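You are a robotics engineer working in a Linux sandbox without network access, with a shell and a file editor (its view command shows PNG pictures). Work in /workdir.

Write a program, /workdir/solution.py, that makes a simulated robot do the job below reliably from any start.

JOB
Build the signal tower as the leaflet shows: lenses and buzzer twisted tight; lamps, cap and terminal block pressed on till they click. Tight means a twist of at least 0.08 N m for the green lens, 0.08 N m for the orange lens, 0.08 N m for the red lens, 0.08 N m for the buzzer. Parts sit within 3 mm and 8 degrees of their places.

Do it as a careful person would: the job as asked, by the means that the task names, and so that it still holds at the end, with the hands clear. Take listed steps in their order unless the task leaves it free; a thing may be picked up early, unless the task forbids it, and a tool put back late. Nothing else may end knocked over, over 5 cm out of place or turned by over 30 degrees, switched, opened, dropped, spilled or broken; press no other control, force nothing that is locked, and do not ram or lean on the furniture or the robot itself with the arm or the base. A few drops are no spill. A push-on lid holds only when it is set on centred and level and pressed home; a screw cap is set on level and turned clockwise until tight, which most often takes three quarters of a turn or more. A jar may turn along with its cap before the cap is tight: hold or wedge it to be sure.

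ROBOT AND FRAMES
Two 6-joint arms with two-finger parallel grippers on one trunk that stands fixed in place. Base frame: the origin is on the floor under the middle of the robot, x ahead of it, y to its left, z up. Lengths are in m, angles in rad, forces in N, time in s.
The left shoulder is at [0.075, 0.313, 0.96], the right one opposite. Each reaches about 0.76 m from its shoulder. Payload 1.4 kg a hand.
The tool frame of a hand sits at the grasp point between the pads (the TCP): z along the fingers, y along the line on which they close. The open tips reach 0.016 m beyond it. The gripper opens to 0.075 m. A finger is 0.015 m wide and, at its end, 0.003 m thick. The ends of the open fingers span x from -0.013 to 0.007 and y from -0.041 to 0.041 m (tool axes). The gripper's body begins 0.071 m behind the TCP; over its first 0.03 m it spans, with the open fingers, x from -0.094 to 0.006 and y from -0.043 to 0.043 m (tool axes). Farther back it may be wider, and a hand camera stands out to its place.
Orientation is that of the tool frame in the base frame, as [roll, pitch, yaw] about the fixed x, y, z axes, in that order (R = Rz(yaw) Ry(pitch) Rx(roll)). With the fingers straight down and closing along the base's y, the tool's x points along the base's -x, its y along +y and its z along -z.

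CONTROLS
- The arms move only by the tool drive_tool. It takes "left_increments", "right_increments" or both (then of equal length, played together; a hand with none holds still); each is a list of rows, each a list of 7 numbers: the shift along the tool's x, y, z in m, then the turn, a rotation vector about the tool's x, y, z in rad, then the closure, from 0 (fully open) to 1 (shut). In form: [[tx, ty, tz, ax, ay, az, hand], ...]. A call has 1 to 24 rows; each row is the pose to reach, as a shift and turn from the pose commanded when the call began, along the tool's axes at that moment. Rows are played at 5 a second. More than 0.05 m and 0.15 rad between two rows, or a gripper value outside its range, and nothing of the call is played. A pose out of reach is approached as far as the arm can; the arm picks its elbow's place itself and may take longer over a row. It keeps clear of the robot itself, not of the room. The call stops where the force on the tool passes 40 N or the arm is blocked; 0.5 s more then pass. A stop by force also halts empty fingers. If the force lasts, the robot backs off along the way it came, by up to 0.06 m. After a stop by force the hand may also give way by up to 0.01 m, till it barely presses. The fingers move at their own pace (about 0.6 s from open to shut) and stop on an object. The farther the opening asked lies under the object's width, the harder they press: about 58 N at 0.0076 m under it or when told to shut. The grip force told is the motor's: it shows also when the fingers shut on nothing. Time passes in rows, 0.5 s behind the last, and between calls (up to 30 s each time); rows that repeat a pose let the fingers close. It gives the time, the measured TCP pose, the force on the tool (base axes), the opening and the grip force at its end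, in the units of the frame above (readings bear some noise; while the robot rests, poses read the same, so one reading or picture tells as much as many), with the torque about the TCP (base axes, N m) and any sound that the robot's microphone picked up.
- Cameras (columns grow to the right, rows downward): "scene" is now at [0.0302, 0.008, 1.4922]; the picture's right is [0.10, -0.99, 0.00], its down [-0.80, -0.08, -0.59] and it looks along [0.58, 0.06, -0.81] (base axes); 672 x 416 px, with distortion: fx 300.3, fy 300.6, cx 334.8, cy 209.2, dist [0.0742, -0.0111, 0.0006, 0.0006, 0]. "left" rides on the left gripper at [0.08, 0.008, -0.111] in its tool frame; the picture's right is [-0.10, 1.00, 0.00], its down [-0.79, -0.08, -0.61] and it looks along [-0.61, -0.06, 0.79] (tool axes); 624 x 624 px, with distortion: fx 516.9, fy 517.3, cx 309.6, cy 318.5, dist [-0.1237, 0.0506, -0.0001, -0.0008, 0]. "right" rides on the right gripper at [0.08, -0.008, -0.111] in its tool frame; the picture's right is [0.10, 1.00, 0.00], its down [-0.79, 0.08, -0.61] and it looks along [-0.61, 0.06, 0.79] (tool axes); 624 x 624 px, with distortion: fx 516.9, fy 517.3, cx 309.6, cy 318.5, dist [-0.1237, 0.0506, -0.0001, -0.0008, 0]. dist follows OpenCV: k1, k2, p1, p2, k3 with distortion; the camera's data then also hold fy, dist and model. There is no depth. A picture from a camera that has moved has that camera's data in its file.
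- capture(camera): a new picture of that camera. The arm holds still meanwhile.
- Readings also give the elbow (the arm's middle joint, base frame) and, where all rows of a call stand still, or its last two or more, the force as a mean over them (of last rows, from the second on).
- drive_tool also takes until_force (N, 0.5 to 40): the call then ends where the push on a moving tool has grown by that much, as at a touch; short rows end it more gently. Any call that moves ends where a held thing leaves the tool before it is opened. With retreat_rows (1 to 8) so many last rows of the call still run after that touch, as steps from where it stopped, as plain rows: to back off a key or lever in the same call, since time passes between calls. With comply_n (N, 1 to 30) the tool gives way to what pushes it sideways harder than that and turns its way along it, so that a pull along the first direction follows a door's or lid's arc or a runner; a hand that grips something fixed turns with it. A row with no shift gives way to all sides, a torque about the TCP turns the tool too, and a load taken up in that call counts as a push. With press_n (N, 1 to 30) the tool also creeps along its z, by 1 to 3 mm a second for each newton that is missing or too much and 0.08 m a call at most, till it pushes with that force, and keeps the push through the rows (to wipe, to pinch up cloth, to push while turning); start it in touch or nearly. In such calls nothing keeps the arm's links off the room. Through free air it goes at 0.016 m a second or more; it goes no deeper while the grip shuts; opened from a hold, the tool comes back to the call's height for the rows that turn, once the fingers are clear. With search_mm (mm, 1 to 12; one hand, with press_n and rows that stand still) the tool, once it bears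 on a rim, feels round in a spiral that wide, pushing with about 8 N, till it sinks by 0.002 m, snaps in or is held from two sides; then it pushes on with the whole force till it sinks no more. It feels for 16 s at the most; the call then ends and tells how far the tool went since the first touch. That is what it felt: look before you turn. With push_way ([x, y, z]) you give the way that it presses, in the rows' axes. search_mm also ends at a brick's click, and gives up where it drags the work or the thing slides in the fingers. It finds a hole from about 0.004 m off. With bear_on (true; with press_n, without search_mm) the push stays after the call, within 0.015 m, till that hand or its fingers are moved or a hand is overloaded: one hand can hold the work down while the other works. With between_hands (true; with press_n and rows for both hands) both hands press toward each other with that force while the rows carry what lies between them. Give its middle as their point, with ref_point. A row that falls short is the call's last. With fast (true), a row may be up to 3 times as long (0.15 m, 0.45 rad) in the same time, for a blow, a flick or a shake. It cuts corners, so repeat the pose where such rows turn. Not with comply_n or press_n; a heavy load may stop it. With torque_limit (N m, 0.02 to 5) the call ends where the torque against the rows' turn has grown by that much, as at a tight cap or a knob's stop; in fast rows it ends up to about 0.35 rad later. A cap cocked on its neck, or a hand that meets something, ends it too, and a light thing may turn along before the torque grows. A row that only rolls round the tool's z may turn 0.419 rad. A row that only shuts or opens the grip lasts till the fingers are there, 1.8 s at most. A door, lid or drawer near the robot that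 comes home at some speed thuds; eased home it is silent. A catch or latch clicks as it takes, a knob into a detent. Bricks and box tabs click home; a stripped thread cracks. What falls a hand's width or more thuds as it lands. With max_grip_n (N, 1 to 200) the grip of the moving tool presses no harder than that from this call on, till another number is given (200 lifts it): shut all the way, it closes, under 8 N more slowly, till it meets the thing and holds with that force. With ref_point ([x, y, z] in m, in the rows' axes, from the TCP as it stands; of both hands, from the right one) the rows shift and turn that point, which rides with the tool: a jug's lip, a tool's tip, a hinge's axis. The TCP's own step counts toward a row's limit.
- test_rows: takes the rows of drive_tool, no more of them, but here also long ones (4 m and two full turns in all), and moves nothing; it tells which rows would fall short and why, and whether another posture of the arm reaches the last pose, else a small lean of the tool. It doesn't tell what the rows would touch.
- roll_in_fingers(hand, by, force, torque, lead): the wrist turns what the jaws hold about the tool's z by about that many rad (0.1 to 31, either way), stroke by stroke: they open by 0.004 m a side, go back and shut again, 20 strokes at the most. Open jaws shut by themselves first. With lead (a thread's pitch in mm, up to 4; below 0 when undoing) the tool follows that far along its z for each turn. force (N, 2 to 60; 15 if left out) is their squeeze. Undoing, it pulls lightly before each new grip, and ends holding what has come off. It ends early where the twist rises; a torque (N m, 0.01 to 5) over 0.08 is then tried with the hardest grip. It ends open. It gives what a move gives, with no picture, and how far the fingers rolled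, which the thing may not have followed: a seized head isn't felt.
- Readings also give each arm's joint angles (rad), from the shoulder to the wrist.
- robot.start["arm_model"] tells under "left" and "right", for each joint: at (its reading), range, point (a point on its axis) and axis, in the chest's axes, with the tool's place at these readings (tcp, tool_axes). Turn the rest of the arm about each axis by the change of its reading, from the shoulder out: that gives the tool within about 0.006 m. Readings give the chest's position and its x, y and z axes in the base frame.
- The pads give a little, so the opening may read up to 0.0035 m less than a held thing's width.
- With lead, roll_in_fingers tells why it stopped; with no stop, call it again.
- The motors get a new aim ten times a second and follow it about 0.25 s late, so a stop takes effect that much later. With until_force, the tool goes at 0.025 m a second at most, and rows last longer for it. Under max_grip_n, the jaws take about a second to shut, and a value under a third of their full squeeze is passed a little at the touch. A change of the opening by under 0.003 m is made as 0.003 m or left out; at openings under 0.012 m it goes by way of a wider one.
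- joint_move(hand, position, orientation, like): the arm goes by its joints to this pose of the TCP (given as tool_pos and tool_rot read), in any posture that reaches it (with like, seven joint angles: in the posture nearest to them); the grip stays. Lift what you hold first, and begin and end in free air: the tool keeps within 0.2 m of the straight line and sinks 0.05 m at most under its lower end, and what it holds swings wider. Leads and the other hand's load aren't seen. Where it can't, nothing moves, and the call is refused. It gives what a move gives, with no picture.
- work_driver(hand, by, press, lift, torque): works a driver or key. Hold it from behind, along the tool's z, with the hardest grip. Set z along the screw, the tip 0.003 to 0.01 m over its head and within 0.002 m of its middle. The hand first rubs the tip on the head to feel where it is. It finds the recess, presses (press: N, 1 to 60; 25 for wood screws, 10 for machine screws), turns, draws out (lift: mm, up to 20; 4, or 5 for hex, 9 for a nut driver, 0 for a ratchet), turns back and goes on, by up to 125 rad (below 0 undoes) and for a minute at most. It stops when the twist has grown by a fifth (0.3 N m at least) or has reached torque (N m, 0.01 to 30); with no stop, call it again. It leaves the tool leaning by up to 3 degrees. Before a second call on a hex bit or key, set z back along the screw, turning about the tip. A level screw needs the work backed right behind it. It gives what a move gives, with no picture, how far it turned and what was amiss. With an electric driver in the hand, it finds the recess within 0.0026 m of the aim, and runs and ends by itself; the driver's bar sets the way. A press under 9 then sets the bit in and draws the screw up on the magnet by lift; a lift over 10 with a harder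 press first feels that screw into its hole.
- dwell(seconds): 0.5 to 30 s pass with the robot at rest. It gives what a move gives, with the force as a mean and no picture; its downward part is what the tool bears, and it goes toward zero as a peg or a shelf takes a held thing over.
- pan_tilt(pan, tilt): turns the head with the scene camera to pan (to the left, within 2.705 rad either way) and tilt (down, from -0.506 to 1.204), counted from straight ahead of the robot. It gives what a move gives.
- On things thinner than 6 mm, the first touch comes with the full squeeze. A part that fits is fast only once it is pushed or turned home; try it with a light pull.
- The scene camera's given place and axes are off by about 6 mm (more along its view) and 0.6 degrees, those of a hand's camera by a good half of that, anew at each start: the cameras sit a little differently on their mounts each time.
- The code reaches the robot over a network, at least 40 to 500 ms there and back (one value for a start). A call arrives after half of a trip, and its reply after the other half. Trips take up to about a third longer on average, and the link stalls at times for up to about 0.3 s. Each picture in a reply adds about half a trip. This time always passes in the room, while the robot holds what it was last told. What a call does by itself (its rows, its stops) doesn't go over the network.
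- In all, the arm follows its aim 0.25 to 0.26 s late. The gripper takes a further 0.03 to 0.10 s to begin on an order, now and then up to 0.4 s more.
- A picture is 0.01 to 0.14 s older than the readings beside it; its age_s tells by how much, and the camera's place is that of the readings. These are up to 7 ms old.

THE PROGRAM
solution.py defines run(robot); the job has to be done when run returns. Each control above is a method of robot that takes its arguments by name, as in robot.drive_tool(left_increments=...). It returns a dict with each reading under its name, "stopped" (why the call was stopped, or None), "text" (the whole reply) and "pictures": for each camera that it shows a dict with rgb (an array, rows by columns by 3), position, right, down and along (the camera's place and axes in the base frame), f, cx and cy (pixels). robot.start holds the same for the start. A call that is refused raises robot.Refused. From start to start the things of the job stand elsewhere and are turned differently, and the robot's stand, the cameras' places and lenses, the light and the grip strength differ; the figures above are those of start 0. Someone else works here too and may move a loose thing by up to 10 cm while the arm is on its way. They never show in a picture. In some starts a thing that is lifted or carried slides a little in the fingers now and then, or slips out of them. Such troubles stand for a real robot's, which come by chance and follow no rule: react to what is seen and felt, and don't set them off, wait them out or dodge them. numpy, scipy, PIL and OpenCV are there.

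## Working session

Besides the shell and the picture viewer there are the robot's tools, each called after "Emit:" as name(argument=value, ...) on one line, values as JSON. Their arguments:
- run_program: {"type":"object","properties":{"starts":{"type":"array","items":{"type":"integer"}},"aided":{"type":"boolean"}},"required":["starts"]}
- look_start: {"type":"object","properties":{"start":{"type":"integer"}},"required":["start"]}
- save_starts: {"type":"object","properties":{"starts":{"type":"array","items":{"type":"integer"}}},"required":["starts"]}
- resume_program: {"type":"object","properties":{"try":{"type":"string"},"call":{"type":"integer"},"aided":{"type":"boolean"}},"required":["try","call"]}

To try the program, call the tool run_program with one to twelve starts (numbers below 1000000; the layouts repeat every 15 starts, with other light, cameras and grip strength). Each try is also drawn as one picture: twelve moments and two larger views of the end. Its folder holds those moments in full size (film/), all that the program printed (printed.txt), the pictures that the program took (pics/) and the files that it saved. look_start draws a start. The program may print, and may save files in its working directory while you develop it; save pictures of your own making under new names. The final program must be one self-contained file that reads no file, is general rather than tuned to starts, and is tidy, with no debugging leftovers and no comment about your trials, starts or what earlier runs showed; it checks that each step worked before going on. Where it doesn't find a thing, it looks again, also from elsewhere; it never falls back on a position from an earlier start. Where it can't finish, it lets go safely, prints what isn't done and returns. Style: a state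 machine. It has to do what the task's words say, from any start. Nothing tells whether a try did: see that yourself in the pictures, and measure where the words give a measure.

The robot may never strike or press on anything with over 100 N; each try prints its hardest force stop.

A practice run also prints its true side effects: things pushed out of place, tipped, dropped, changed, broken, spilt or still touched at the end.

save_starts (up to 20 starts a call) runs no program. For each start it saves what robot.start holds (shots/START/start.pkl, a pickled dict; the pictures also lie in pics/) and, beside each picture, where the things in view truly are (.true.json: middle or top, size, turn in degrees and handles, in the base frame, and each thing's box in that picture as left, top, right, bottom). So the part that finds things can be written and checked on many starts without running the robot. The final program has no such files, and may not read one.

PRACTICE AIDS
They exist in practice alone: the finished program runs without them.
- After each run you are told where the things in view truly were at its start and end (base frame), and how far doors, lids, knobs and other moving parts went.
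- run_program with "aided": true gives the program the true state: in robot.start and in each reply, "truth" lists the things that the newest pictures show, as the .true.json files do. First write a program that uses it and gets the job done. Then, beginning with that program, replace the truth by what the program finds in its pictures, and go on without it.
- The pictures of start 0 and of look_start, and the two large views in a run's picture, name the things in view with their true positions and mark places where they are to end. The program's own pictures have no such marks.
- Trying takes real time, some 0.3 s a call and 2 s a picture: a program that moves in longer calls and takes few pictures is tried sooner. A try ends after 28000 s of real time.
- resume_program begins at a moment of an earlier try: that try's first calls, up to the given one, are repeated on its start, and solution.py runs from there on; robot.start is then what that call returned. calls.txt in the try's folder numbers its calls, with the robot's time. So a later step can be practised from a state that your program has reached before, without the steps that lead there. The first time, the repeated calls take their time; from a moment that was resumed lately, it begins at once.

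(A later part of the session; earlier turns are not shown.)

```bash
cd /workdir && python3 mk.py && tail -5 solution.py && cat src/a_head.py src/e_arm.py src/f_steps.py
```

```text
        return self.finish


def run(robot):
    Builder(robot).run()
"""Builds the signal tower of the leaflet with two arms, guided by the hand cameras."""
import copy
import itertools
from contextlib import suppress
from dataclasses import dataclass, field, replace

import cv2
import numpy as np
from numpy.lib.stride_tricks import sliding_window_view
from scipy.spatial import ConvexHull
from scipy.spatial.transform import Rotation

MM = 0.001
UP = np.array([0.0, 0.0, 1.0])


# ---------------------------------------------------------------- poses (4 x 4 matrices)

def pose(position=(0, 0, 0), axes=None):
    matrix = np.eye(4)
    matrix[:3, 3] = position
    if axes is not None:
        matrix[:3, :3] = axes
    return matrix


def turn(vector):
    vector = np.asarray(vector, float)
    return cv2.Rodrigues(vector)[0] if vector.ndim == 1 else Rotation.from_rotvec(vector).as_matrix()


def turn_vector(axes):
    return cv2.Rodrigues(np.ascontiguousarray(axes))[0].ravel()


def inverse(matrix):
    return pose(-matrix[:3, :3].T @ matrix[:3, 3], matrix[:3, :3].T)


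def carry(matrix, points):
    return np.asarray(points) @ matrix[:3, :3].T + matrix[:3, 3]


def nudged(matrix, shift=(0, 0, 0), rotation=(0, 0, 0)):
    """The pose shifted and turned about its own origin, both along the outer axes."""
    return pose(matrix[:3, 3] + shift, turn(rotation) @ matrix[:3, :3])


def difference(goal, start):
    """The shift and turn, as six numbers, that nudge start to goal."""
    return np.r_[goal[:3, 3] - start[:3, 3], turn_vector(goal[:3, :3] @ start[:3, :3].T)]


def unit(vector):
    return vector / (np.linalg.norm(vector, axis=-1, keepdims=True) + 1e-12)


def wrap(angle, period=2 * np.pi):
    return (angle + period / 2) % period - period / 2


def tilt_between(a, b):
    return float(np.arccos(np.clip(a @ b, -1, 1)))


def yaw_of(matrix):
    return float(np.arctan2(matrix[1, 0], matrix[0, 0]))


def upright(position, yaw=0.0):
    return pose(position, turn(UP * yaw))


def tool_axes(heading, pitch):
    """Fingers down, leaning toward the heading by pitch, and closing level across it."""
    return turn(UP * heading) @ turn([0, -pitch, 0]) @ np.diag([-1.0, 1.0, -1.0])



class Setback(Exception):
    """A step didn't go as it should."""


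class Arm:
    """One arm with its camera. Poses are true ones: the arm learns how far its readings are off."""
    STIFFNESS = np.array([80.0, 80.0, 80.0, 10.0, 10.0, 10.0])      # of the joints, N m per rad
    WIDEST = 0.075
    TRUNK = 0.3               # how far the camera keeps from the robot's middle
    ROW = (0.048, 0.145)      # the longest shift and turn of one row
    # What is learnt: each joint's offset and gain, the first joint's play, the shift of the
    # arm's base, and where the thing in view is.
    OFFSETS, GAINS, PLAY, BASE, MARK = slice(0, 6), slice(6, 12), 12, slice(13, 16), slice(16, 18)
    SPREAD = np.array([0.012, 0.018, 0.018, 0.06, 0.04, 0.045] + [0.008] * 6 + [0.001] + [0.004] * 3 + [1, 1])
    WANDER = np.array([0.0] * 3 + [0.001] * 3 + [0.0] * 7 + [0.2 * MM] * 3 + [0, 0])

    def __init__(self, robot, side):
        self.robot, self.side = robot, side
        self.chain = Chain(robot.start, side)
        self.errors = np.zeros(18)
        self.errors[self.PLAY] = 0.002
        # Amid its workspace the tool is read nearly right, whatever the joints' offsets are.
        spread = np.diag(self.SPREAD)
        spread[self.BASE, self.OFFSETS] = -self.chain.frames(Chain.MIDDLE)[1][:3] * self.SPREAD[self.OFFSETS]
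        self.doubt = spread @ spread.T
        self.motors = self.chain.rest
        self.slack = 0.0              # where the first joint lies in its play, from -1 to 1
        self.closure = 0.0
        self.heard = ""
        self.parked = False
        self.take_readings(robot.start)
        self.mount = inverse(self.read_pose) @ View(robot.start["pictures"][side]).place
        self.follow()

    # -- what the arm knows

    def take_readings(self, reply):
        side = self.side
        self.read_pose = pose(reply[side + "_tool_pos"], Rotation.from_euler("xyz", reply[side + "_tool_rot"]).as_matrix())
        angles = np.array(reply[side + "_joint angles"])[self.chain.joints]
        motors = self.chain.solve(self.read_pose, angles)
        if motors is None:
            motors = angles
        self.slack = float(np.clip(self.slack - (motors[0] - self.motors[0]) / self.play, -1, 1))
        self.motors = motors
        self.opening = reply[side + "_grip_width"]
        self.squeeze = reply[side + "_grip_force"]
        self.twist = reply[side + "_ft_torque"][2]
        self.heard += "".join(line for line in reply["text"].splitlines() if line.startswith("heard"))

    @property
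    def play(self):
        return max(self.errors[self.PLAY], 0.0005)

    def links(self, errors):
        angles = self.motors + errors[self.OFFSETS] + errors[self.GAINS] * (self.motors - Chain.MIDDLE)
        angles[0] += errors[self.PLAY] * self.slack
        return angles

    def motors_for(self, links):
        return (links - self.errors[self.OFFSETS] + self.errors[self.GAINS] * Chain.MIDDLE) / (1 + self.errors[self.GAINS])

    def tool_by(self, errors):
        return pose(errors[self.BASE]) @ self.chain.place(self.links(errors))

    @property
    def tool(self):
        return self.tool_by(self.errors)

    def height_doubt(self, tool):
        """By how much the tool's height may be off at about this pose."""
        links = self.chain.solve(self.eased(tool))
        rates = self.chain.frames(links)[1][2]
        row = np.r_[rates, rates * (links - Chain.MIDDLE), 0, UP, 0, 0]
        return float(np.sqrt(row @ self.doubt @ row))

    def expect(self, position, spread):
        """Names the place of the thing that the next sightings are of."""
        self.errors[self.MARK] = position[:2]
        self.doubt[self.MARK, :] = self.doubt[:, self.MARK] = 0
        self.doubt[self.MARK, self.MARK] = np.eye(2) * spread ** 2

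    def learn(self, place, height, tilt_noise=0.008):
        """Takes in a sighting of an upright thing of known height; gives its corrected pose."""
        seen = inverse(self.tool) @ place

        def misfit(errors):
            thing = self.tool_by(errors) @ seen
            return np.r_[thing[:2, 3] - errors[self.MARK], thing[2, 3] - height, thing[:2, 2]]

        doubt = self.doubt + np.diag(self.WANDER ** 2)
        noise = np.diag(np.square([0.7 * MM] * 3 + [tilt_noise] * 2))
        estimate = self.errors
        for _ in range(3):
            miss = misfit(estimate)
            rates = np.array([(misfit(estimate + step) - miss) / 1e-6 for step in np.eye(18) * 1e-6]).T
            surprise = miss + rates @ (self.errors - estimate)
            weight = np.linalg.inv(rates @ doubt @ rates.T + noise)
            gain = doubt @ rates.T @ weight
            estimate = self.errors - gain @ surprise
        if surprise @ weight @ surprise < 40:
            self.errors, self.doubt = estimate, doubt - gain @ rates @ doubt
        else:
            self.doubt += np.diag(np.square(4 * self.WANDER))
            self.expect(place[:3, 3], 0.005)
        return self.tool @ seen

    def look(self):
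        tool = self.tool
        view = View(self.robot.capture(camera=self.side)["pictures"][self.side], tool @ self.mount)
        view.covers = [(fingers(self.opening), tool)]
        return view

    def find_fingers(self):
        """Corrects the camera's place on the hand by where the fingers show."""
        view = self.look()
        shape, tool = view.covers.pop()
        fit = locate(view, Shape(lines=shape.lines), tool, 0.013, 0.01, 0.01)
        if fit.support > 0.7:
            self.mount = inverse(fit.place) @ view.place
        return fit.support > 0.7

    # -- moving

    def follow(self):
        """Takes the measured pose as the commanded one."""
        self.aim, self.aim_pose = self.motors, self.read_pose
        self.course, self.lean = self.links(self.errors)[0], self.slack
        self.trim = np.zeros(3)

    def can_reach(self, goal, elbow=0.55):
        """Whether the joints take the tool there, clear of the trunk and their limits, with the elbow bent this far."""
        links = self.chain.solve(nudged(goal, -self.errors[self.BASE]))
        if links is None or np.linalg.norm((goal @ self.mount)[:2, 3]) < self.TRUNK:
            return False
        motors = self.motors_for(links)
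        return bool(min(links[2], motors[2]) > elbow
                    and (np.minimum(motors - self.chain.low, self.chain.high - motors) > 0.06).all())

    def reaches_over(self, tool, rise, margin):
        """Whether it reaches the pose and the way up from it, also if they are nearer or farther by the margin."""
        spare = margin * unit((tool[:3, 3] - self.chain.points[0]) * [1, 1, 0])
        return all(self.can_reach(nudged(tool, shift)) for shift in (spare, spare + UP * rise, -spare))

    def eased(self, goal):
        """The goal, with the fingers leant as far as it takes to reach it."""
        outward = unit(np.cross(goal[:3, 3] - self.chain.points[0], UP))
        for lean in sorted(0.04 * np.arange(-12, 23), key=abs):
            if self.can_reach(nudged(goal, rotation=outward * lean), 0.65):
                return nudged(goal, rotation=outward * lean)
        raise Setback("a pose is out of reach")

    def command_for(self, goal, force=(0, 0, 0)):
        """The motor angles that put the tool at the goal, or push with the force from there."""
        links = self.chain.solve(nudged(goal, self.trim - self.errors[self.BASE]), self.links(self.errors))
        if links is None:
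            raise Setback("a pose is out of reach")
        if abs(links[0] - self.course) > 0.0005:
            self.course, self.lean = links[0], -np.sign(links[0] - self.course)
        motors = self.motors_for(links) + self.chain.frames(links)[1][:3].T @ force / self.STIFFNESS
        motors[0] -= self.play * self.lean
        return np.clip(motors, self.chain.low + 0.01, self.chain.high - 0.01)

    def play_rows(self, commands, **options):
        for first in range(0, len(commands), 24):
            back = inverse(self.aim_pose)
            places = [self.chain.place(angles) for angles in commands[first:first + 24]]
            rows = [[*carry(back, p[:3, 3]), *turn_vector(back[:3, :3] @ p[:3, :3]), self.closure] for p in places]
            reply = self.robot.drive_tool(**{self.side + "_increments": np.array(rows).tolist()}, **options)
            self.aim, self.aim_pose = commands[first:first + 24][-1], places[-1]
            self.take_readings(reply)
            if reply["stopped"] or "out of reach" in reply["text"]:
                self.follow()
                raise Setback(f"the {self.side} arm stopped: {reply['stopped'] or 'a pose is out of reach'}")

    def glide(self, commands, pace=1.0, least=2):
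        """Goes through the motor angles, starting and ending gently."""
        knots = np.array([self.aim, *commands])
        spans = [np.abs(b - a) * [22, 22, 16, 12, 9, 9] for a, b in zip(knots, knots[1:])]
        length = np.cumsum([0.0] + [max(span.max(), span[1:4].sum() / 2, 1e-6) for span in spans])
        for count in itertools.count(max(least, int(np.ceil(1.5 * length[-1] / pace)))):
            share = np.linspace(0, 1, count + 1)
            along = length[-1] * share ** 2 * (3 - 2 * share)
            path = np.array([np.interp(along, length, column) for column in knots.T]).T
            places = [self.chain.place(angles) for angles in path]
            rows = np.array([difference(b, a) for a, b in zip(places, places[1:])])
            if (np.linalg.norm(rows.reshape(-1, 2, 3), axis=2) < self.ROW).all():
                break
        self.play_rows([*path[1:], path[-1]])

    def move(self, *goals, force=(0, 0, 0), pace=1.0, least=2):
        self.glide([self.command_for(goal, force) for goal in goals], pace, least)

    def travel(self, *goals):
        """A move through free air, on which the fingers may lean otherwise than asked."""
        self.trim, self.parked = np.zeros(3), False
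        self.move(*(self.eased(goal) for goal in goals))

    def settle(self, goal, level=0.6 * MM, height=1.2 * MM, tries=5):
        """Moves to the goal and works off what the joints' friction leaves of the way."""
        for _ in range(tries):
            self.move(goal, pace=0.5)
            miss = goal[:3, 3] - self.tool[:3, 3]
            if np.hypot(*miss[:2]) < level and abs(miss[2]) < height:
                break
            self.trim = np.clip(self.trim + 0.8 * miss, -0.012, 0.012)

    def relax(self):
        """Stops pushing, and stays where it is."""
        self.glide([self.motors])
        self.trim = np.zeros(3)

    def push(self, goal, force):
        """Pushes down from the goal for a moment; tells whether something clicked."""
        self.heard = ""
        forces = np.interp(np.arange(24), [-1, 9, 13, 22], [0, force, force, 0])
        with suppress(Setback):
            self.play_rows([self.command_for(goal, -UP * value) for value in forces])
        return "snap" in self.heard or "click" in self.heard

    def slide(self, goal, floor):
        """Slides toward the goal under a light push, till it is there, held up or sunk to the floor."""
        start, self.trim = pose(self.tool[:3, 3], goal[:3, :3]), np.zeros(3)
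        way = unit((goal - start)[:3, 3] * [1, 1, 0])
        for lead in np.arange(0.002, 0.03, 0.002):
            if (goal - self.tool)[:3, 3] @ way < 0.6 * MM:
                return True
            if self.tool[2, 3] < floor or lead - (self.tool - start)[:3, 3] @ way > 0.014:
                break
            self.move(nudged(start, way * lead), force=-3 * UP, least=3)
        return False

    def drag(self, goal, width):
        """Draws a heavy thing of this width along the bench, as hard as it takes; tells whether it got there."""
        force = 6
        for _ in range(25):
            start, way = self.tool[:3, 3], (goal - self.tool)[:3, 3] * [1, 1, 0]
            if force > 20 or abs(self.opening - width) > 0.005:
                break
            if np.linalg.norm(way) < 0.01:
                return True
            with suppress(Setback):
                self.move(nudged(goal, 0.01 * unit(way) - way), force=force * unit(way) + 4 * UP, pace=0.5, least=4)
            force += 1.5 if (self.tool[:3, 3] - start) @ unit(way) < 0.005 else 0
        return False

    def set_opening(self, opening):
        self.closure = float(np.clip(1 - opening / self.WIDEST, 0, 1))
        self.play_rows([self.motors] * 3)

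    def grip(self, force):
        self.closure, self.trim = 1.0, np.zeros(3)
        for _ in range(4):
            before = self.opening
            self.play_rows([self.motors] * 4, max_grip_n=force)
            if self.squeeze > 0.6 * force or abs(self.opening - before) < 0.0005:
                break

    def aside(self, height):
        """A pose out of the head's view of the tower, and out of the other arm's way."""
        heading = 0.5 if self.side == "left" else -0.12
        position = self.chain.points[0] + 0.27 * turn(UP * heading)[:, 0]
        return pose([*position[:2], height], tool_axes(heading, 0.35))

    def park(self):
        goal = self.aside(1.08)
        reply = self.robot.joint_move(hand=self.side, position=goal[:3, 3].tolist(),
                                      orientation=Rotation.from_matrix(goal[:3, :3]).as_euler("xyz").tolist())
        self.take_readings(reply)
        self.follow()
        self.parked = True
        if not reply["stopped"]:
            self.aim, self.aim_pose = self.chain.solve(goal, self.motors), goal


# ---------------------------------------------------------------- the leaflet

@dataclass(frozen=True)
class Step:
    kind: Kind
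    way: str           # "lay", "press" or "twist"
    top: float         # height of the part's top when it is home
    tips: float        # how far under its top the fingertips take it
    meets: float       # how far above home it enters its seat
    clears: float      # how far above home it passes over all else

    @property
    def grip(self):
        """How hard the fingers hold it."""
        return 55 if self.kind is TERMINAL else 30 if self.way == "press" else 15

    @property
    def release(self):
        """How much wider the fingers open to let it go."""
        return 0.02 if self.kind.round else 0.009

    def grasp(self, place, heading, pitch):
        """The tool's pose that takes the part at this place, with the fingertips just off the floor at the lowest."""
        top = place[:3, 3]
        floor = next((z for z in FLOORS if z < top[2] - 0.002), FLOORS[-1])
        tool = grasp_pose(top, min(self.tips, max(top[2] - floor - 0.0007, 0.004)), heading, pitch)
        return backed(tool, 0.0, 0.002 if self.kind is JOINT else 0.0)

    def width_for(self, tool, place):
        """How wide the part at this place is between the fingers of this tool."""
        return self.kind.width if self.kind.round or abs(tool[:3, 1] @ place[:3, 0]) > 0.7 else 0.014


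def leaflet():
    steps = [Step(TERMINAL, "press", SOCKET.top + 0.018, 0.012, 0.008, 0.037)]
    neck = FOOT.top
    for colour in COLOURS:
        steps += [Step(JOINT, "lay", neck - 0.006, 0.010, 0.011, 0.011),
                  Step(LAMPS[colour], "press", neck + 0.037, 0.028, 0.009, 0.009),
                  Step(LENSES[colour], "twist", neck + 0.037, 0.034, 0.006, 0.043)]
        neck += 0.037
    return steps + [Step(JOINT, "lay", neck - 0.006, 0.010, 0.011, 0.011),
                    Step(SOUNDER, "twist", neck + 0.026, 0.026, 0.006, 0.006),
                    Step(LID, "press", neck + 0.034, 0.011, 0.006, 0.006)]


PITCHES = np.arange(0.35, 0.9, 0.05)      # how far the fingers may lean outward
SWINGS = np.array([0, 0.25, -0.25, 0.5, -0.5])      # headings to try, from the arm's bearing
MARGINS = ((0.025, 0.004), (0.008, 0.004), (0.006, 0.001))      # spare reach and clearance, best first
FINGERTIP = np.array([6.0, 0.0, 16.6]) * MM
# Balls round the camera and the gripper's body, as (x, y, z, radius) in the tool's frame.
BODY = np.array([(86, 0, -119, 23), (45, 0, -125, 20), (-20, 25, -85, 30), (-20, -25, -85, 30),
                 (-70, 25, -90, 30), (-70, -25, -90, 30), (-44, 0, -140, 42), (-44, 0, -210, 48)]) * MM


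def grasp_pose(top, tips, heading, pitch):
    """The tool's pose that takes a part, given the middle of its top."""
    axes = tool_axes(heading, pitch)
    return pose(top - UP * tips - axes @ FINGERTIP - turn(UP * heading)[:, 0] * 0.002, axes)


def first(choices):
    return next(choices, None)


def heading_of(tool):
    return float(np.arctan2(-tool[0, 1], tool[1, 1]))


def headings(place, angles, bearing):
    """The headings at these angles to a thing, from either end, nearest to the bearing first."""
    return [bearing + swing for swing in sorted((wrap(yaw_of(place) + angle - bearing, np.pi) for angle in angles), key=abs)]


def backed(tool, rise, back=0.0):
    """The tool's pose raised, and drawn back against its heading."""
    return nudged(tool, UP * rise - turn(UP * heading_of(tool))[:, 0] * back)


def swung(tool, centre, angle):
    """The tool's pose turned about the upright through a point."""
    return upright(centre, angle) @ pose(-centre) @ tool


def hand_is_clear(tool, opening, posts, gap):
    """Whether the hand stays off the boards and off things given as (top's middle, radius)."""
    finger = np.linspace(FINGER_SOLID, FINGER_SOLID[:, None], 8).reshape(-1, 3) + [0, opening / 2, 0]
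    centres = carry(tool, np.vstack([BODY[:, :3], finger, finger * [1, -1, 1]]))
    radii = np.r_[BODY[:, 3], np.zeros(2 * len(finger))] + gap
    return bool((centres[:, 2] - radii > BOARD_TOP)[:len(BODY)].all()) and all(
        (np.hypot(np.maximum(np.linalg.norm(centres[:, :2] - top[:2], axis=1) - radius, 0),
                  np.maximum(centres[:, 2] - top[2], 0)) > radii).all() for top, radius in posts)


@dataclass
class Plan:
    arm: Arm
    pitch: float
    take: float        # headings, where the part is taken and where it is put
    put: float
```

```bash
cd /workdir && cat src/b_shape.py src/c_see.py
```

```text
# ---------------------------------------------------------------- shapes of the parts

@dataclass
class Shape:
    """Edges that a camera can see, and the solids that hide them, in a thing's own frame.

    A profile is a list of (radius, height, weight) rows, from the top outward and down. Its
    corners count in full where they form an outline, and by their weight elsewhere.
    """
    profiles: list = field(default_factory=list)
    lines: list = field(default_factory=list)     # (from, to, weight)
    tubes: list = field(default_factory=list)     # (inner radius, outer radius, bottom, top)
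    blocks: list = field(default_factory=list)    # convex solids, as (normals, offsets)

    def __add__(self, other):
        return Shape(self.profiles + other.profiles, self.lines + other.lines,
                     self.tubes + other.tubes, self.blocks + other.blocks)

    def shifted(self, shift):
        """The shape moved in its own frame; round shapes move only along their axis."""
        return Shape([rows + [0, shift[2], 0] for rows in self.profiles],
                     [(a + shift, b + shift, weight) for a, b, weight in self.lines],
                     [(a, b, low + shift[2], high + shift[2]) for a, b, low, high in self.tubes],
                     [(normals, offsets + normals @ shift) for normals, offsets in self.blocks])

    def edges(self, eye, spacing):
        """Points, directions and weights along the edges that show from the eye."""
        found = [edge for rows in self.profiles for edge in profile_edges(rows, eye, spacing)]
        found += [line_edge(a, b, weight, spacing) for a, b, weight in self.lines]
        points, along, weights = (np.concatenate(column) for column in zip(*found))
        seen = (weights > 0) & ~self.hides(points, eye)
        return points[seen], along[seen], weights[seen]

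    def hides(self, points, eye, margin=-0.3 * MM):
        """Which of the points lie behind the solids, grown by the margin."""
        ray = eye - points + 1e-9
        hidden = np.zeros(len(points), bool)
        level = (ray[:, :2] ** 2).sum(1)
        nearest = -(points[:, :2] * ray[:, :2]).sum(1) / level
        miss = (points[:, :2] ** 2).sum(1) / level - nearest ** 2
        for inner, outer, low, high in self.tubes:
            ends = (np.array([[low - margin], [high + margin]]) - points[:, 2]) / ray[:, 2]
            half = np.sqrt(np.maximum((outer + margin) ** 2 / level - miss, 0))
            enter = np.maximum(np.maximum(ends.min(0), nearest - half), 0)
            leave = np.minimum(np.minimum(ends.max(0), nearest + half), 1)
            bore = np.sqrt(np.maximum((inner - margin) ** 2 * (inner > 0) / level - miss, 0))
            hidden |= (enter < leave) & ((enter < nearest - bore) | (leave > nearest + bore))
        for normals, offsets in self.blocks:
            rate = ray @ normals.T
            cross = (offsets + margin - points @ normals.T) / rate
            enter = np.where(rate < 0, cross, 0).max(1)
            hidden |= np.maximum(enter, 0) < np.where(rate > 0, cross, 1).min(1)
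        return hidden


def line_edge(a, b, weight, spacing):
    count = max(2, int(np.linalg.norm(b - a) / spacing))
    share = np.linspace(0, 1, count + 2)[1:-1, None]
    return a + share * (b - a), np.tile(unit(b - a), (count, 1)), np.full(count, float(weight))


def profile_edges(rows, eye, spacing):
    away, bearing = np.hypot(*eye[:2]), np.arctan2(eye[1], eye[0])
    steps = np.diff(rows[:, :2], axis=0)
    normals = np.c_[-steps[:, 1], steps[:, 0]]
    for (radius, height, weight), before, after in zip(rows[1:], normals, normals[1:]):
        angle = np.linspace(0, 2 * np.pi, max(12, int(2 * np.pi * radius / spacing)), endpoint=False)
        toward = np.c_[away * np.cos(angle) - radius, np.full(len(angle), eye[2] - height)]
        facing = (toward @ before > 0).astype(int) + (toward @ after > 0)
        convex = before[0] * after[1] - before[1] * after[0] < 0
        out = np.c_[np.cos(angle + bearing), np.sin(angle + bearing), np.zeros(len(angle))]
        yield (radius * out + UP * height, np.cross(UP, out),
               np.choose(facing, [0.0, float(convex), weight]))
    for (radius, top, _), (other, bottom, _) in zip(rows, rows[1:]):
        if radius == other and top - bottom > 2 * MM and away > radius:
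            for angle in bearing + np.array([1, -1]) * np.arccos(radius / away):
                side = radius * np.array([np.cos(angle), np.sin(angle), 0])
                yield line_edge(side + UP * top, side + UP * bottom, 1, spacing * 0.6)


def turned(profile, tubes):
    """A round shape from millimetres."""
    return Shape([np.array(profile) * [MM, MM, 1]], tubes=[tuple(np.array(t) * MM) for t in tubes])


def cuboid(low, high, solid=True):
    """A box from millimetres; one that isn't solid is only the rim of an opening."""
    low, high = np.array(low) * MM, np.array(high) * MM
    corners = [np.array([x, y, 0]) for x, y in
               ((low[0], low[1]), (high[0], low[1]), (high[0], high[1]), (low[0], high[1]))]
    sides = list(zip(corners, corners[1:] + corners[:1]))
    lines = [(a + UP * high[2], b + UP * high[2], 1) for a, b in sides]
    if not solid:
        return Shape(lines=lines)
    lines += [(a + UP * low[2], b + UP * low[2], 0.7) for a, b in sides]
    lines += [(a + UP * low[2], a + UP * high[2], 1) for a in corners]
    return Shape(lines=lines, blocks=[(np.vstack([np.eye(3), -np.eye(3)]), np.r_[high, -low])])


# Each part's origin is the middle of its top.
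POST = turned([(4.2, -9, 0), (4.2, -1.2, 0.5), (5.4, 0, 0.3), (19.7, 0, 1), (22.2, 0, 0),
               (23.5, -1.3, 0), (23.5, -11, 0), (27.5, -11, 0), (28, -11.5, 0), (28, -35, 0),
               (32, -35, 0), (34, -37, 0), (34, -39, 0), (0, -39, 0)],
              [(4.2, 22.2, -11, -1.2), (5.4, 22.2, -1.5, 0), (4.2, 23.5, -11.5, -1.3),
               (0, 28, -36, -11.5), (0, 34, -39, -37)])
LENS = turned([(20, -20, 0), (20, 0, 0.7), (22.4, 0, 0), (23.6, -1.5, 0), (23.6, -10.8, 0.3),
               (28, -10.8, 0.2), (28, -43.1, 0), (24, -43.1, 0)],
              [(20, 22.4, -2, 0), (20, 23.6, -12, -1.5), (20, 28, -43.1, -10.8)])
LAMP = turned([(4.2, -9, 0), (4.2, -1.2, 0.4), (5.7, 0, 0.3), (7.1, 0, 0.6), (13, 0, 0.4),
               (13, -11.7, 0), (13.1, -11.7, 0), (13.1, -37, 0), (0, -37, 0)],
              [(5.7, 13, -12, 0), (4.2, 13, -10, -1.2), (0, 13.1, -37, -9)])
RING = turned([(26, -4.9, 0), (24.85, -4.9, 0), (24.85, 0, 0.1), (28, 0, 0.1), (28, -4.9, 0), (26, -4.9, 0)],
              [(24.85, 28, -4.9, 0)])
BUZZER = turned([(0, 0, 0), (22.2, 0, 0.2), (23.5, -1.3, 0.2), (23.5, -5.7, 0), (27.2, -5.7, 0),
                 (28, -6.4, 0.2), (28, -32, 0), (0, -32, 0)],
                [(0, 22.2, -2, 0), (0, 23.5, -7, -1.3), (0, 28, -32, -6.4)])
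CAP = turned([(0, 0, 0), (26, 0, 0.2), (28, -2.1, 0.2), (28, -14, 0), (0, -14, 0)],
             [(0, 26, -2.2, 0), (0, 28, -14, -2.1)])
BLOCK = cuboid((-17, -6.9, -17.7), (17, 6.9, 0))
TONGUE = cuboid((-14, -3.7, -25.6), (14, 3.7, -17.7))
HEADER = cuboid((-18.1, -8, -10), (18.1, 8, 0)) + cuboid((-14.5, -4.5, 0), (14.5, 4.5, 0), solid=False)
HEADER_AT = np.array([52.2, -35.0, -28.5]) * MM      # from the top of the post
PLATE = cuboid((-75, -60, -51), (75, 60, -39.6)) + HEADER.shifted(HEADER_AT)
RAILS = cuboid((-30, 10.5, -12), (30, 15.5, -5)) + cuboid((-30, -15.5, -12), (30, -10.5, -5))

FINGER_OUTLINE = MM * np.array([(6.8, 18.7, -39.0), (6.7, 7.4, -11.7), (6.5, 2.6, 16.2), (5.1, 0.2, 16.9),
                                (-7.5, -0.4, 13.1), (-41.0, 1.5, -24.9)])
FINGER_SOLID = MM * np.array([(6.8, 18.7, -39.0), (6.5, 2.6, 16.2), (5.1, 0.2, 16.9), (-7.5, 0.0, 13.1),
                              (-7.5, 2.6, 13.1), (-65.0, 2.9, -52.0), (-65.0, 24.0, -52.0),
                              (6.8, 2.9, -52.0), (6.8, 24.0, -52.0)])


def fingers(opening):
    """Both fingers in the tool's frame, outlined as the hand's camera sees them."""
    shape = Shape()
    for side in (1, -1):
        outline, solid = ((rows + [0, opening / 2, 0]) * [1, side, 1] for rows in (FINGER_OUTLINE, FINGER_SOLID))
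        faces = ConvexHull(solid).equations
        shape += Shape(lines=[(a, b, 1) for a, b in zip(outline, outline[1:])],
                       blocks=[(faces[:, :3], -faces[:, 3])])
    return shape

# ---------------------------------------------------------------- fitting shapes to pictures

def ramp(values, none, full):
    return np.clip((values - none) / (full - none), 0, 1)


def tints(colours):
    """How well white-balanced colours agree with each tint, from 0 to 1."""
    r, g, b = np.moveaxis(colours + 0.02, -1, 0)
    light = (r + g + b) / 3
    plain = ramp(np.abs(r - b) / light + np.abs(g - b) / light, 0.55, 0.25)
    yellowness = (g - b) / np.maximum(r - b, 0.02)
    return {"green": ramp((g - np.maximum(r, b)) / g, 0.04, 0.22),
            "red": ramp((r - g) / r, 0.2, 0.4) * ramp(yellowness, 0.32, 0.2),
            "orange": ramp((r - b) / r, 0.45, 0.62) * ramp(yellowness, 0.2, 0.32) * ramp(r - g, 0.1, 0.2),
            "wood": ramp((r - b) / r, 0.2, 0.3) * ramp(yellowness, 0.3, 0.45) * ramp(light, 0.5, 0.7),
            "dark": plain * ramp(light, 0.6, 0.35),
            "black": ramp(light, 0.42, 0.3) * ramp(np.ptp(colours, axis=-1), 0.12, 0.07),
            "plain": plain * ramp(light, 0.4, 0.6),
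            "grey": plain * ramp(light, 0.15, 0.3) * ramp(light, 0.9, 0.65),
            "pale": plain * ramp(light, 0.7, 1.15)}


class View:
    """A picture with its lens and the place of its camera."""
    BINS = 12

    def __init__(self, picture, place=None):
        if place is None:
            axes = np.column_stack([picture[name] for name in ("right", "down", "along")])
            place = pose(picture["position"], Rotation.from_matrix(axes).as_matrix())
        self.place = place
        self.focal = np.array([picture["f"], picture.get("fy", picture["f"])])
        self.centre = np.array([picture["cx"], picture["cy"]])
        self.distortion = np.array(picture.get("dist", np.zeros(5)), float)
        self.rgb = np.asarray(picture["rgb"])
        self.image = cv2.GaussianBlur(self.rgb.astype(np.float32), (0, 0), 0.8)
        self.covers = []      # (shape, pose) of things that may hide what is looked for
        self.mask = None      # where the colour is that of the thing looked for
        self._edge_maps = {}

    def only(self, tint):
        """The same view, for finding a thing of this colour."""
        if tint is None:
            return self
        pixels = self.image[::6, ::6].reshape(-1, 3)
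        strength = np.ptp(pixels, axis=1) / (pixels.max(1) + 1)
        white = np.percentile(pixels[strength <= np.percentile(strength, 30)], 75, axis=0)
        black = 0.85 * np.percentile(pixels, 1, axis=0)
        shares = tints(np.maximum(self.image - black, 0) / (white - black))
        likeness = np.maximum(np.minimum(2 * shares[tint], 1), 0.5 * shares["black"])      # shadow hides colour
        view = copy.copy(self)
        view.mask = cv2.dilate(likeness.astype(np.float32), np.ones((5, 5), np.uint8))
        view._edge_maps = {}
        return view

    @property
    def eye(self):
        return self.place[:3, 3]

    def project(self, points):
        local = (np.asarray(points) - self.eye) @ self.place[:3, :3]
        x, y = np.moveaxis(np.clip(local[..., :2] / np.maximum(local[..., 2:], 1e-3), -2, 2), -1, 0)
        k1, k2, p1, p2, k3 = self.distortion
        r2 = x * x + y * y
        gain = 1 + r2 * (k1 + r2 * (k2 + r2 * k3))
        return np.stack([x * gain + 2 * p1 * x * y + p2 * (r2 + 2 * x * x),
                         y * gain + 2 * p2 * x * y + p1 * (r2 + 2 * y * y)], -1) * self.focal + self.centre

    def inside(self, pixels, border=4):
        size = np.array(self.rgb.shape[1::-1])
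        return ((pixels >= border) & (pixels <= size - 1 - border)).all(-1)

    def covered(self, points):
        hidden = np.zeros(len(points), bool)
        for shape, place in self.covers:
            back = inverse(place)
            hidden |= shape.hides(carry(back, points), carry(back, self.eye), 0.7 * MM)
        return hidden

    def sample(self, pixels, image=None):
        pixels = np.atleast_2d(pixels).astype(np.float32)
        grid = pixels if pixels.ndim == 3 else pixels[None]
        values = cv2.remap(self.image if image is None else image, grid[..., 0], grid[..., 1],
                           cv2.INTER_LINEAR, borderMode=cv2.BORDER_REPLICATE)
        return values if pixels.ndim == 3 else values[0]

    def outline(self, shape, place, spacing):
        """The shape's visible edge points (own frame), their pixels, normals and weights."""
        points, along, weights = shape.edges(carry(inverse(place), self.eye), spacing)
        world = carry(place, points)
        pixels = self.project(world)
        tangent = unit(self.project(carry(place, points + 1e-4 * along)) - pixels)
        seen = self.inside(pixels) & ~self.covered(world)
        return points[seen], pixels[seen], (tangent[:, ::-1] * [1, -1])[seen], weights[seen]

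    def fill(self, shape, place):
        """How much of the shape's silhouette has the colour that counts."""
        if self.mask is None:
            return 1.0
        across, up, _ = sight_axes(self, place[:3, 3])
        points = place[:3, 3] + np.mgrid[-60:60:2, -60:60:2].reshape(2, -1).T * MM @ np.array([across, up])
        back = inverse(place)
        points = points[shape.hides(carry(back, 2 * points - self.eye), carry(back, self.eye))]
        pixels = self.project(points[~self.covered(points)])
        return float(self.sample(pixels, self.mask).mean()) if len(pixels) else 0.0

    def edge_maps(self, cell):
        """Edge strength for each direction, on a grid of cells this many pixels wide."""
        if cell not in self._edge_maps:
            image = self.image
            for _ in range(int(np.log2(cell)) - 1):
                image = cv2.pyrDown(image)
            gx = cv2.Sobel(image, cv2.CV_32F, 1, 0, scale=1 / 8)
            gy = cv2.Sobel(image, cv2.CV_32F, 0, 1, scale=1 / 8)
            xx, xy, yy = (cv2.GaussianBlur(np.einsum("ijk,ijk->ij", a, b), (0, 0), 0.8)
                          for a, b in ((gx, gx), (gx, gy), (gy, gy)))
            mask = 1 if self.mask is None else cv2.resize(self.mask, xx.shape[::-1], interpolation=cv2.INTER_AREA)
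            maps = []
            for angle in np.arange(self.BINS) * np.pi / self.BINS:
                c, s = float(np.cos(angle)), float(np.sin(angle))
                across = c * c * xx + 2 * c * s * xy + s * s * yy
                strength = saturate(np.sqrt(np.maximum(across - 8 * (xx + yy - across), 0)))
                maps.append(cv2.pyrDown(strength * (0.3 + 0.7 * mask)))
            self._edge_maps[cell] = np.array(maps)
        return self._edge_maps[cell]

    def nearest_edges(self, pixels, normals, reach):
        """Along each normal: how far off the likeliest edge lies, and how strong it is."""
        steps = np.arange(-reach - 1, reach + 1.01, 0.5)
        line = pixels[:, None] + steps[:, None] * normals[:, None]
        side = (normals[:, ::-1] * [1, -1])[:, None]
        profile = sum(self.sample(line + k * side) for k in (-1.5, 0, 1.5)) / 3
        slope = np.linalg.norm(profile[:, 2:] - profile[:, :-2], axis=2)
        inner, steps = slope[:, 1:-1], steps[2:-2]
        peak = (inner >= slope[:, 2:]) & (inner > slope[:, :-2])
        merit = peak * saturate(inner) * np.exp(-0.5 * (steps / (0.8 * reach)) ** 2)
        best, row = merit.argmax(1), np.arange(len(pixels))
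        a, b, c = (slope[row, best + k] for k in range(3))
        offset = steps[best] + np.clip(0.25 * (a - c) / np.minimum(a - 2 * b + c, -1e-6), -0.5, 0.5)
        return offset, b * (merit.max(1) > 0)


def saturate(slope):
    return slope / (slope + 8.0)


@dataclass
class Fit:
    place: np.ndarray
    score: float       # mean edge strength under the outline
    support: float     # share of the outline that lies on an edge
    count: int

    @property
    def merit(self):
        return self.score * (0.5 + self.support)


def sight_axes(view, point):
    """Unit vectors across (level), up and along the line of sight to a point."""
    along = unit(point - view.eye)
    across = unit(np.cross(along, UP))
    return across, np.cross(across, along), along


def sweep(view, shape, place, cell, steps, counts):
    """Scores a grid of placings round this one; gives the best shift for each of the others.

    The grid's axes are: across the picture, along the line of sight, two tilts and the spin.
    """
    origin = place[:3, 3]
    across, up, along = sight_axes(view, origin)
    metres = np.linalg.norm(origin - view.eye) / view.focal[0]
    points, _, normals, weights = view.outline(shape, place, (6 + 1.5 * cell) * metres)
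    if len(points) < 10:
        return []
    bins = np.round(np.arctan2(normals[:, 1], normals[:, 0]) / np.pi * view.BINS).astype(int) % view.BINS
    grid = np.array(list(itertools.product(*(range(-n, n + 1) for n in counts[1:])))) * steps[1:]
    origins = origin + grid[:, :1] * along
    axes = turn(grid[:, 1:] @ np.array([across, np.cross(UP, across), place[:3, 2]])) @ place[:3, :3]
    pixels = view.project(points @ axes.transpose(0, 2, 1) + origins[:, None])
    radius = counts[0]
    width = 2 * radius + 1
    maps = np.pad(view.edge_maps(cell), ((0, 0), (width, width), (width, width)))
    windows = sliding_window_view(maps, (width, width), axis=(1, 2))
    cells = np.clip(np.round(pixels / cell).astype(int) + width - radius, 0, np.array(windows.shape[2:0:-1]) - 1)
    shares = (weights / weights.sum()).astype(np.float32)
    scores = np.array([shares @ windows[bins, c[:, 1], c[:, 0]].reshape(len(c), -1) for c in cells])
    offsets = cell * (np.array(np.divmod(scores.argmax(1), width))[::-1].T - radius)
    slopes = (view.project(origin + MM * np.array([across, up])) - view.project(origin)) / MM
    origins = origins + offsets @ np.linalg.inv(slopes) @ np.array([across, up])
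    return [(score, pose(*placing)) for score, *placing in zip(scores.max(1), origins, axes)]


def candidates(view, shape, guess, shift, tilt, spin, keep):
    """The best placings of the shape near the guess, by a search from coarse to fine."""
    distance = np.linalg.norm(guess[:3, 3] - view.eye)
    pixels = view.project(carry(guess, shape.edges(carry(inverse(guess), view.eye), 5 * MM)[0]))
    size = np.linalg.norm(pixels - pixels.mean(0), axis=1).max()
    per_pixel = np.array([distance / view.focal[0], 1.5 * distance / size, 2 / size, 2 / size, 1.5 / size])
    extents = np.array([shift, shift, tilt, tilt, spin])
    cell = 2
    while cell < size / 20 and shift > 6 * cell * per_pixel[0]:
        cell *= 2
    counts = np.ceil(extents / (cell * per_pixel) - 0.3).astype(int)
    beam = [guess]
    while cell >= 2:
        found = [item for place in beam for item in sweep(view, shape, place, cell, cell * per_pixel, counts)
                 if abs(item[1][2, 3] - guess[2, 3]) < 1.1 * shift + 0.005]
        apart = 1.6 * cell * np.repeat(per_pixel[1:3], 3) * [0.5, 0.5, 0.5, 1, 1, 1]
        beam = []
        for _, place in sorted(found, key=lambda item: -item[0])[:10 * keep * cell]:
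            if len(beam) < keep * cell // 2 and all(
                    np.linalg.norm(difference(place, other) / apart) > 1 for other in beam):
                beam.append(place)
        counts = np.minimum(counts, 1) * [3, 1, 1, 1, 1]
        cell //= 2
    return beam


def refine(view, shape, place, guess, spread, reaches=(4, 3, 2, 1.5, 1.5)):
    """Pulls the shape onto the picture's edges; spread is how far it may be from the guess."""
    spacing = 4 * np.linalg.norm(place[:3, 3] - view.eye) / view.focal[0]
    for reach in reaches:
        points, pixels, normals, weights = view.outline(shape, place, spacing)
        if len(points) < 20:
            return Fit(place, 0.0, 0.0, len(points))
        offsets, slopes = view.nearest_edges(pixels, normals, reach)
        world = carry(place, points)
        pull = np.stack([((view.project(world + 1e-5 * axis) - pixels) * normals).sum(1) / 1e-5
                         for axis in np.eye(3)], 1)
        rates = np.hstack([pull, np.cross(world - place[:3, 3], pull)])
        own = np.kron(np.eye(2), place[:3, :3].T)
        prior = own.T @ np.diag(1 / np.square(spread)) @ own
        step = np.zeros(6)
        for _ in range(4):
            trust = weights * saturate(slopes) / (1 + ((rates @ step - offsets) / (0.3 * reach)) ** 2)
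            step = np.linalg.solve(rates.T @ (trust[:, None] * rates) + prior,
                                   rates.T @ (trust * offsets) + prior @ difference(guess, place))
        place = nudged(place, step[:3], step[3:])
    close = np.exp(-0.5 * ((rates @ step - offsets) / 0.8) ** 2)
    fill = view.fill(shape, place)
    return Fit(place, fill ** 2 * float(np.average(saturate(slopes) * close, weights=weights)),
               ramp(fill, 0.5, 0.75) * float(np.average((slopes > 2.5) & (close > 0.5), weights=weights)), len(points))


def locate(view, shape, guess, shift, tilt, spin=0.0, keep=4):
    """The best fit of the shape within about this shift, tilt and spin of the guess."""
    spread = np.array([shift / 2] * 3 + [tilt / 2 + 1e-4] * 2 + [spin / 2 + 1e-4])
    sectors = max(1, int(np.ceil(spin / 0.27)))
    starts = [guess]
    for angle in spin * (2 * np.arange(sectors) + 1 - sectors) / sectors:
        for reach in (shift, shift / 3) if shift > 0.018 else (shift,):
            starts += candidates(view, shape, guess @ upright((0, 0, 0), angle), reach, tilt, spin / sectors, keep)
    fits = [refine(view, shape, start, guess, spread) for start in starts]
    most = max(fit.count for fit in fits)
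    return max(fits, key=lambda fit: fit.merit * min(1.0, fit.count / (0.85 * most + 1)))
```

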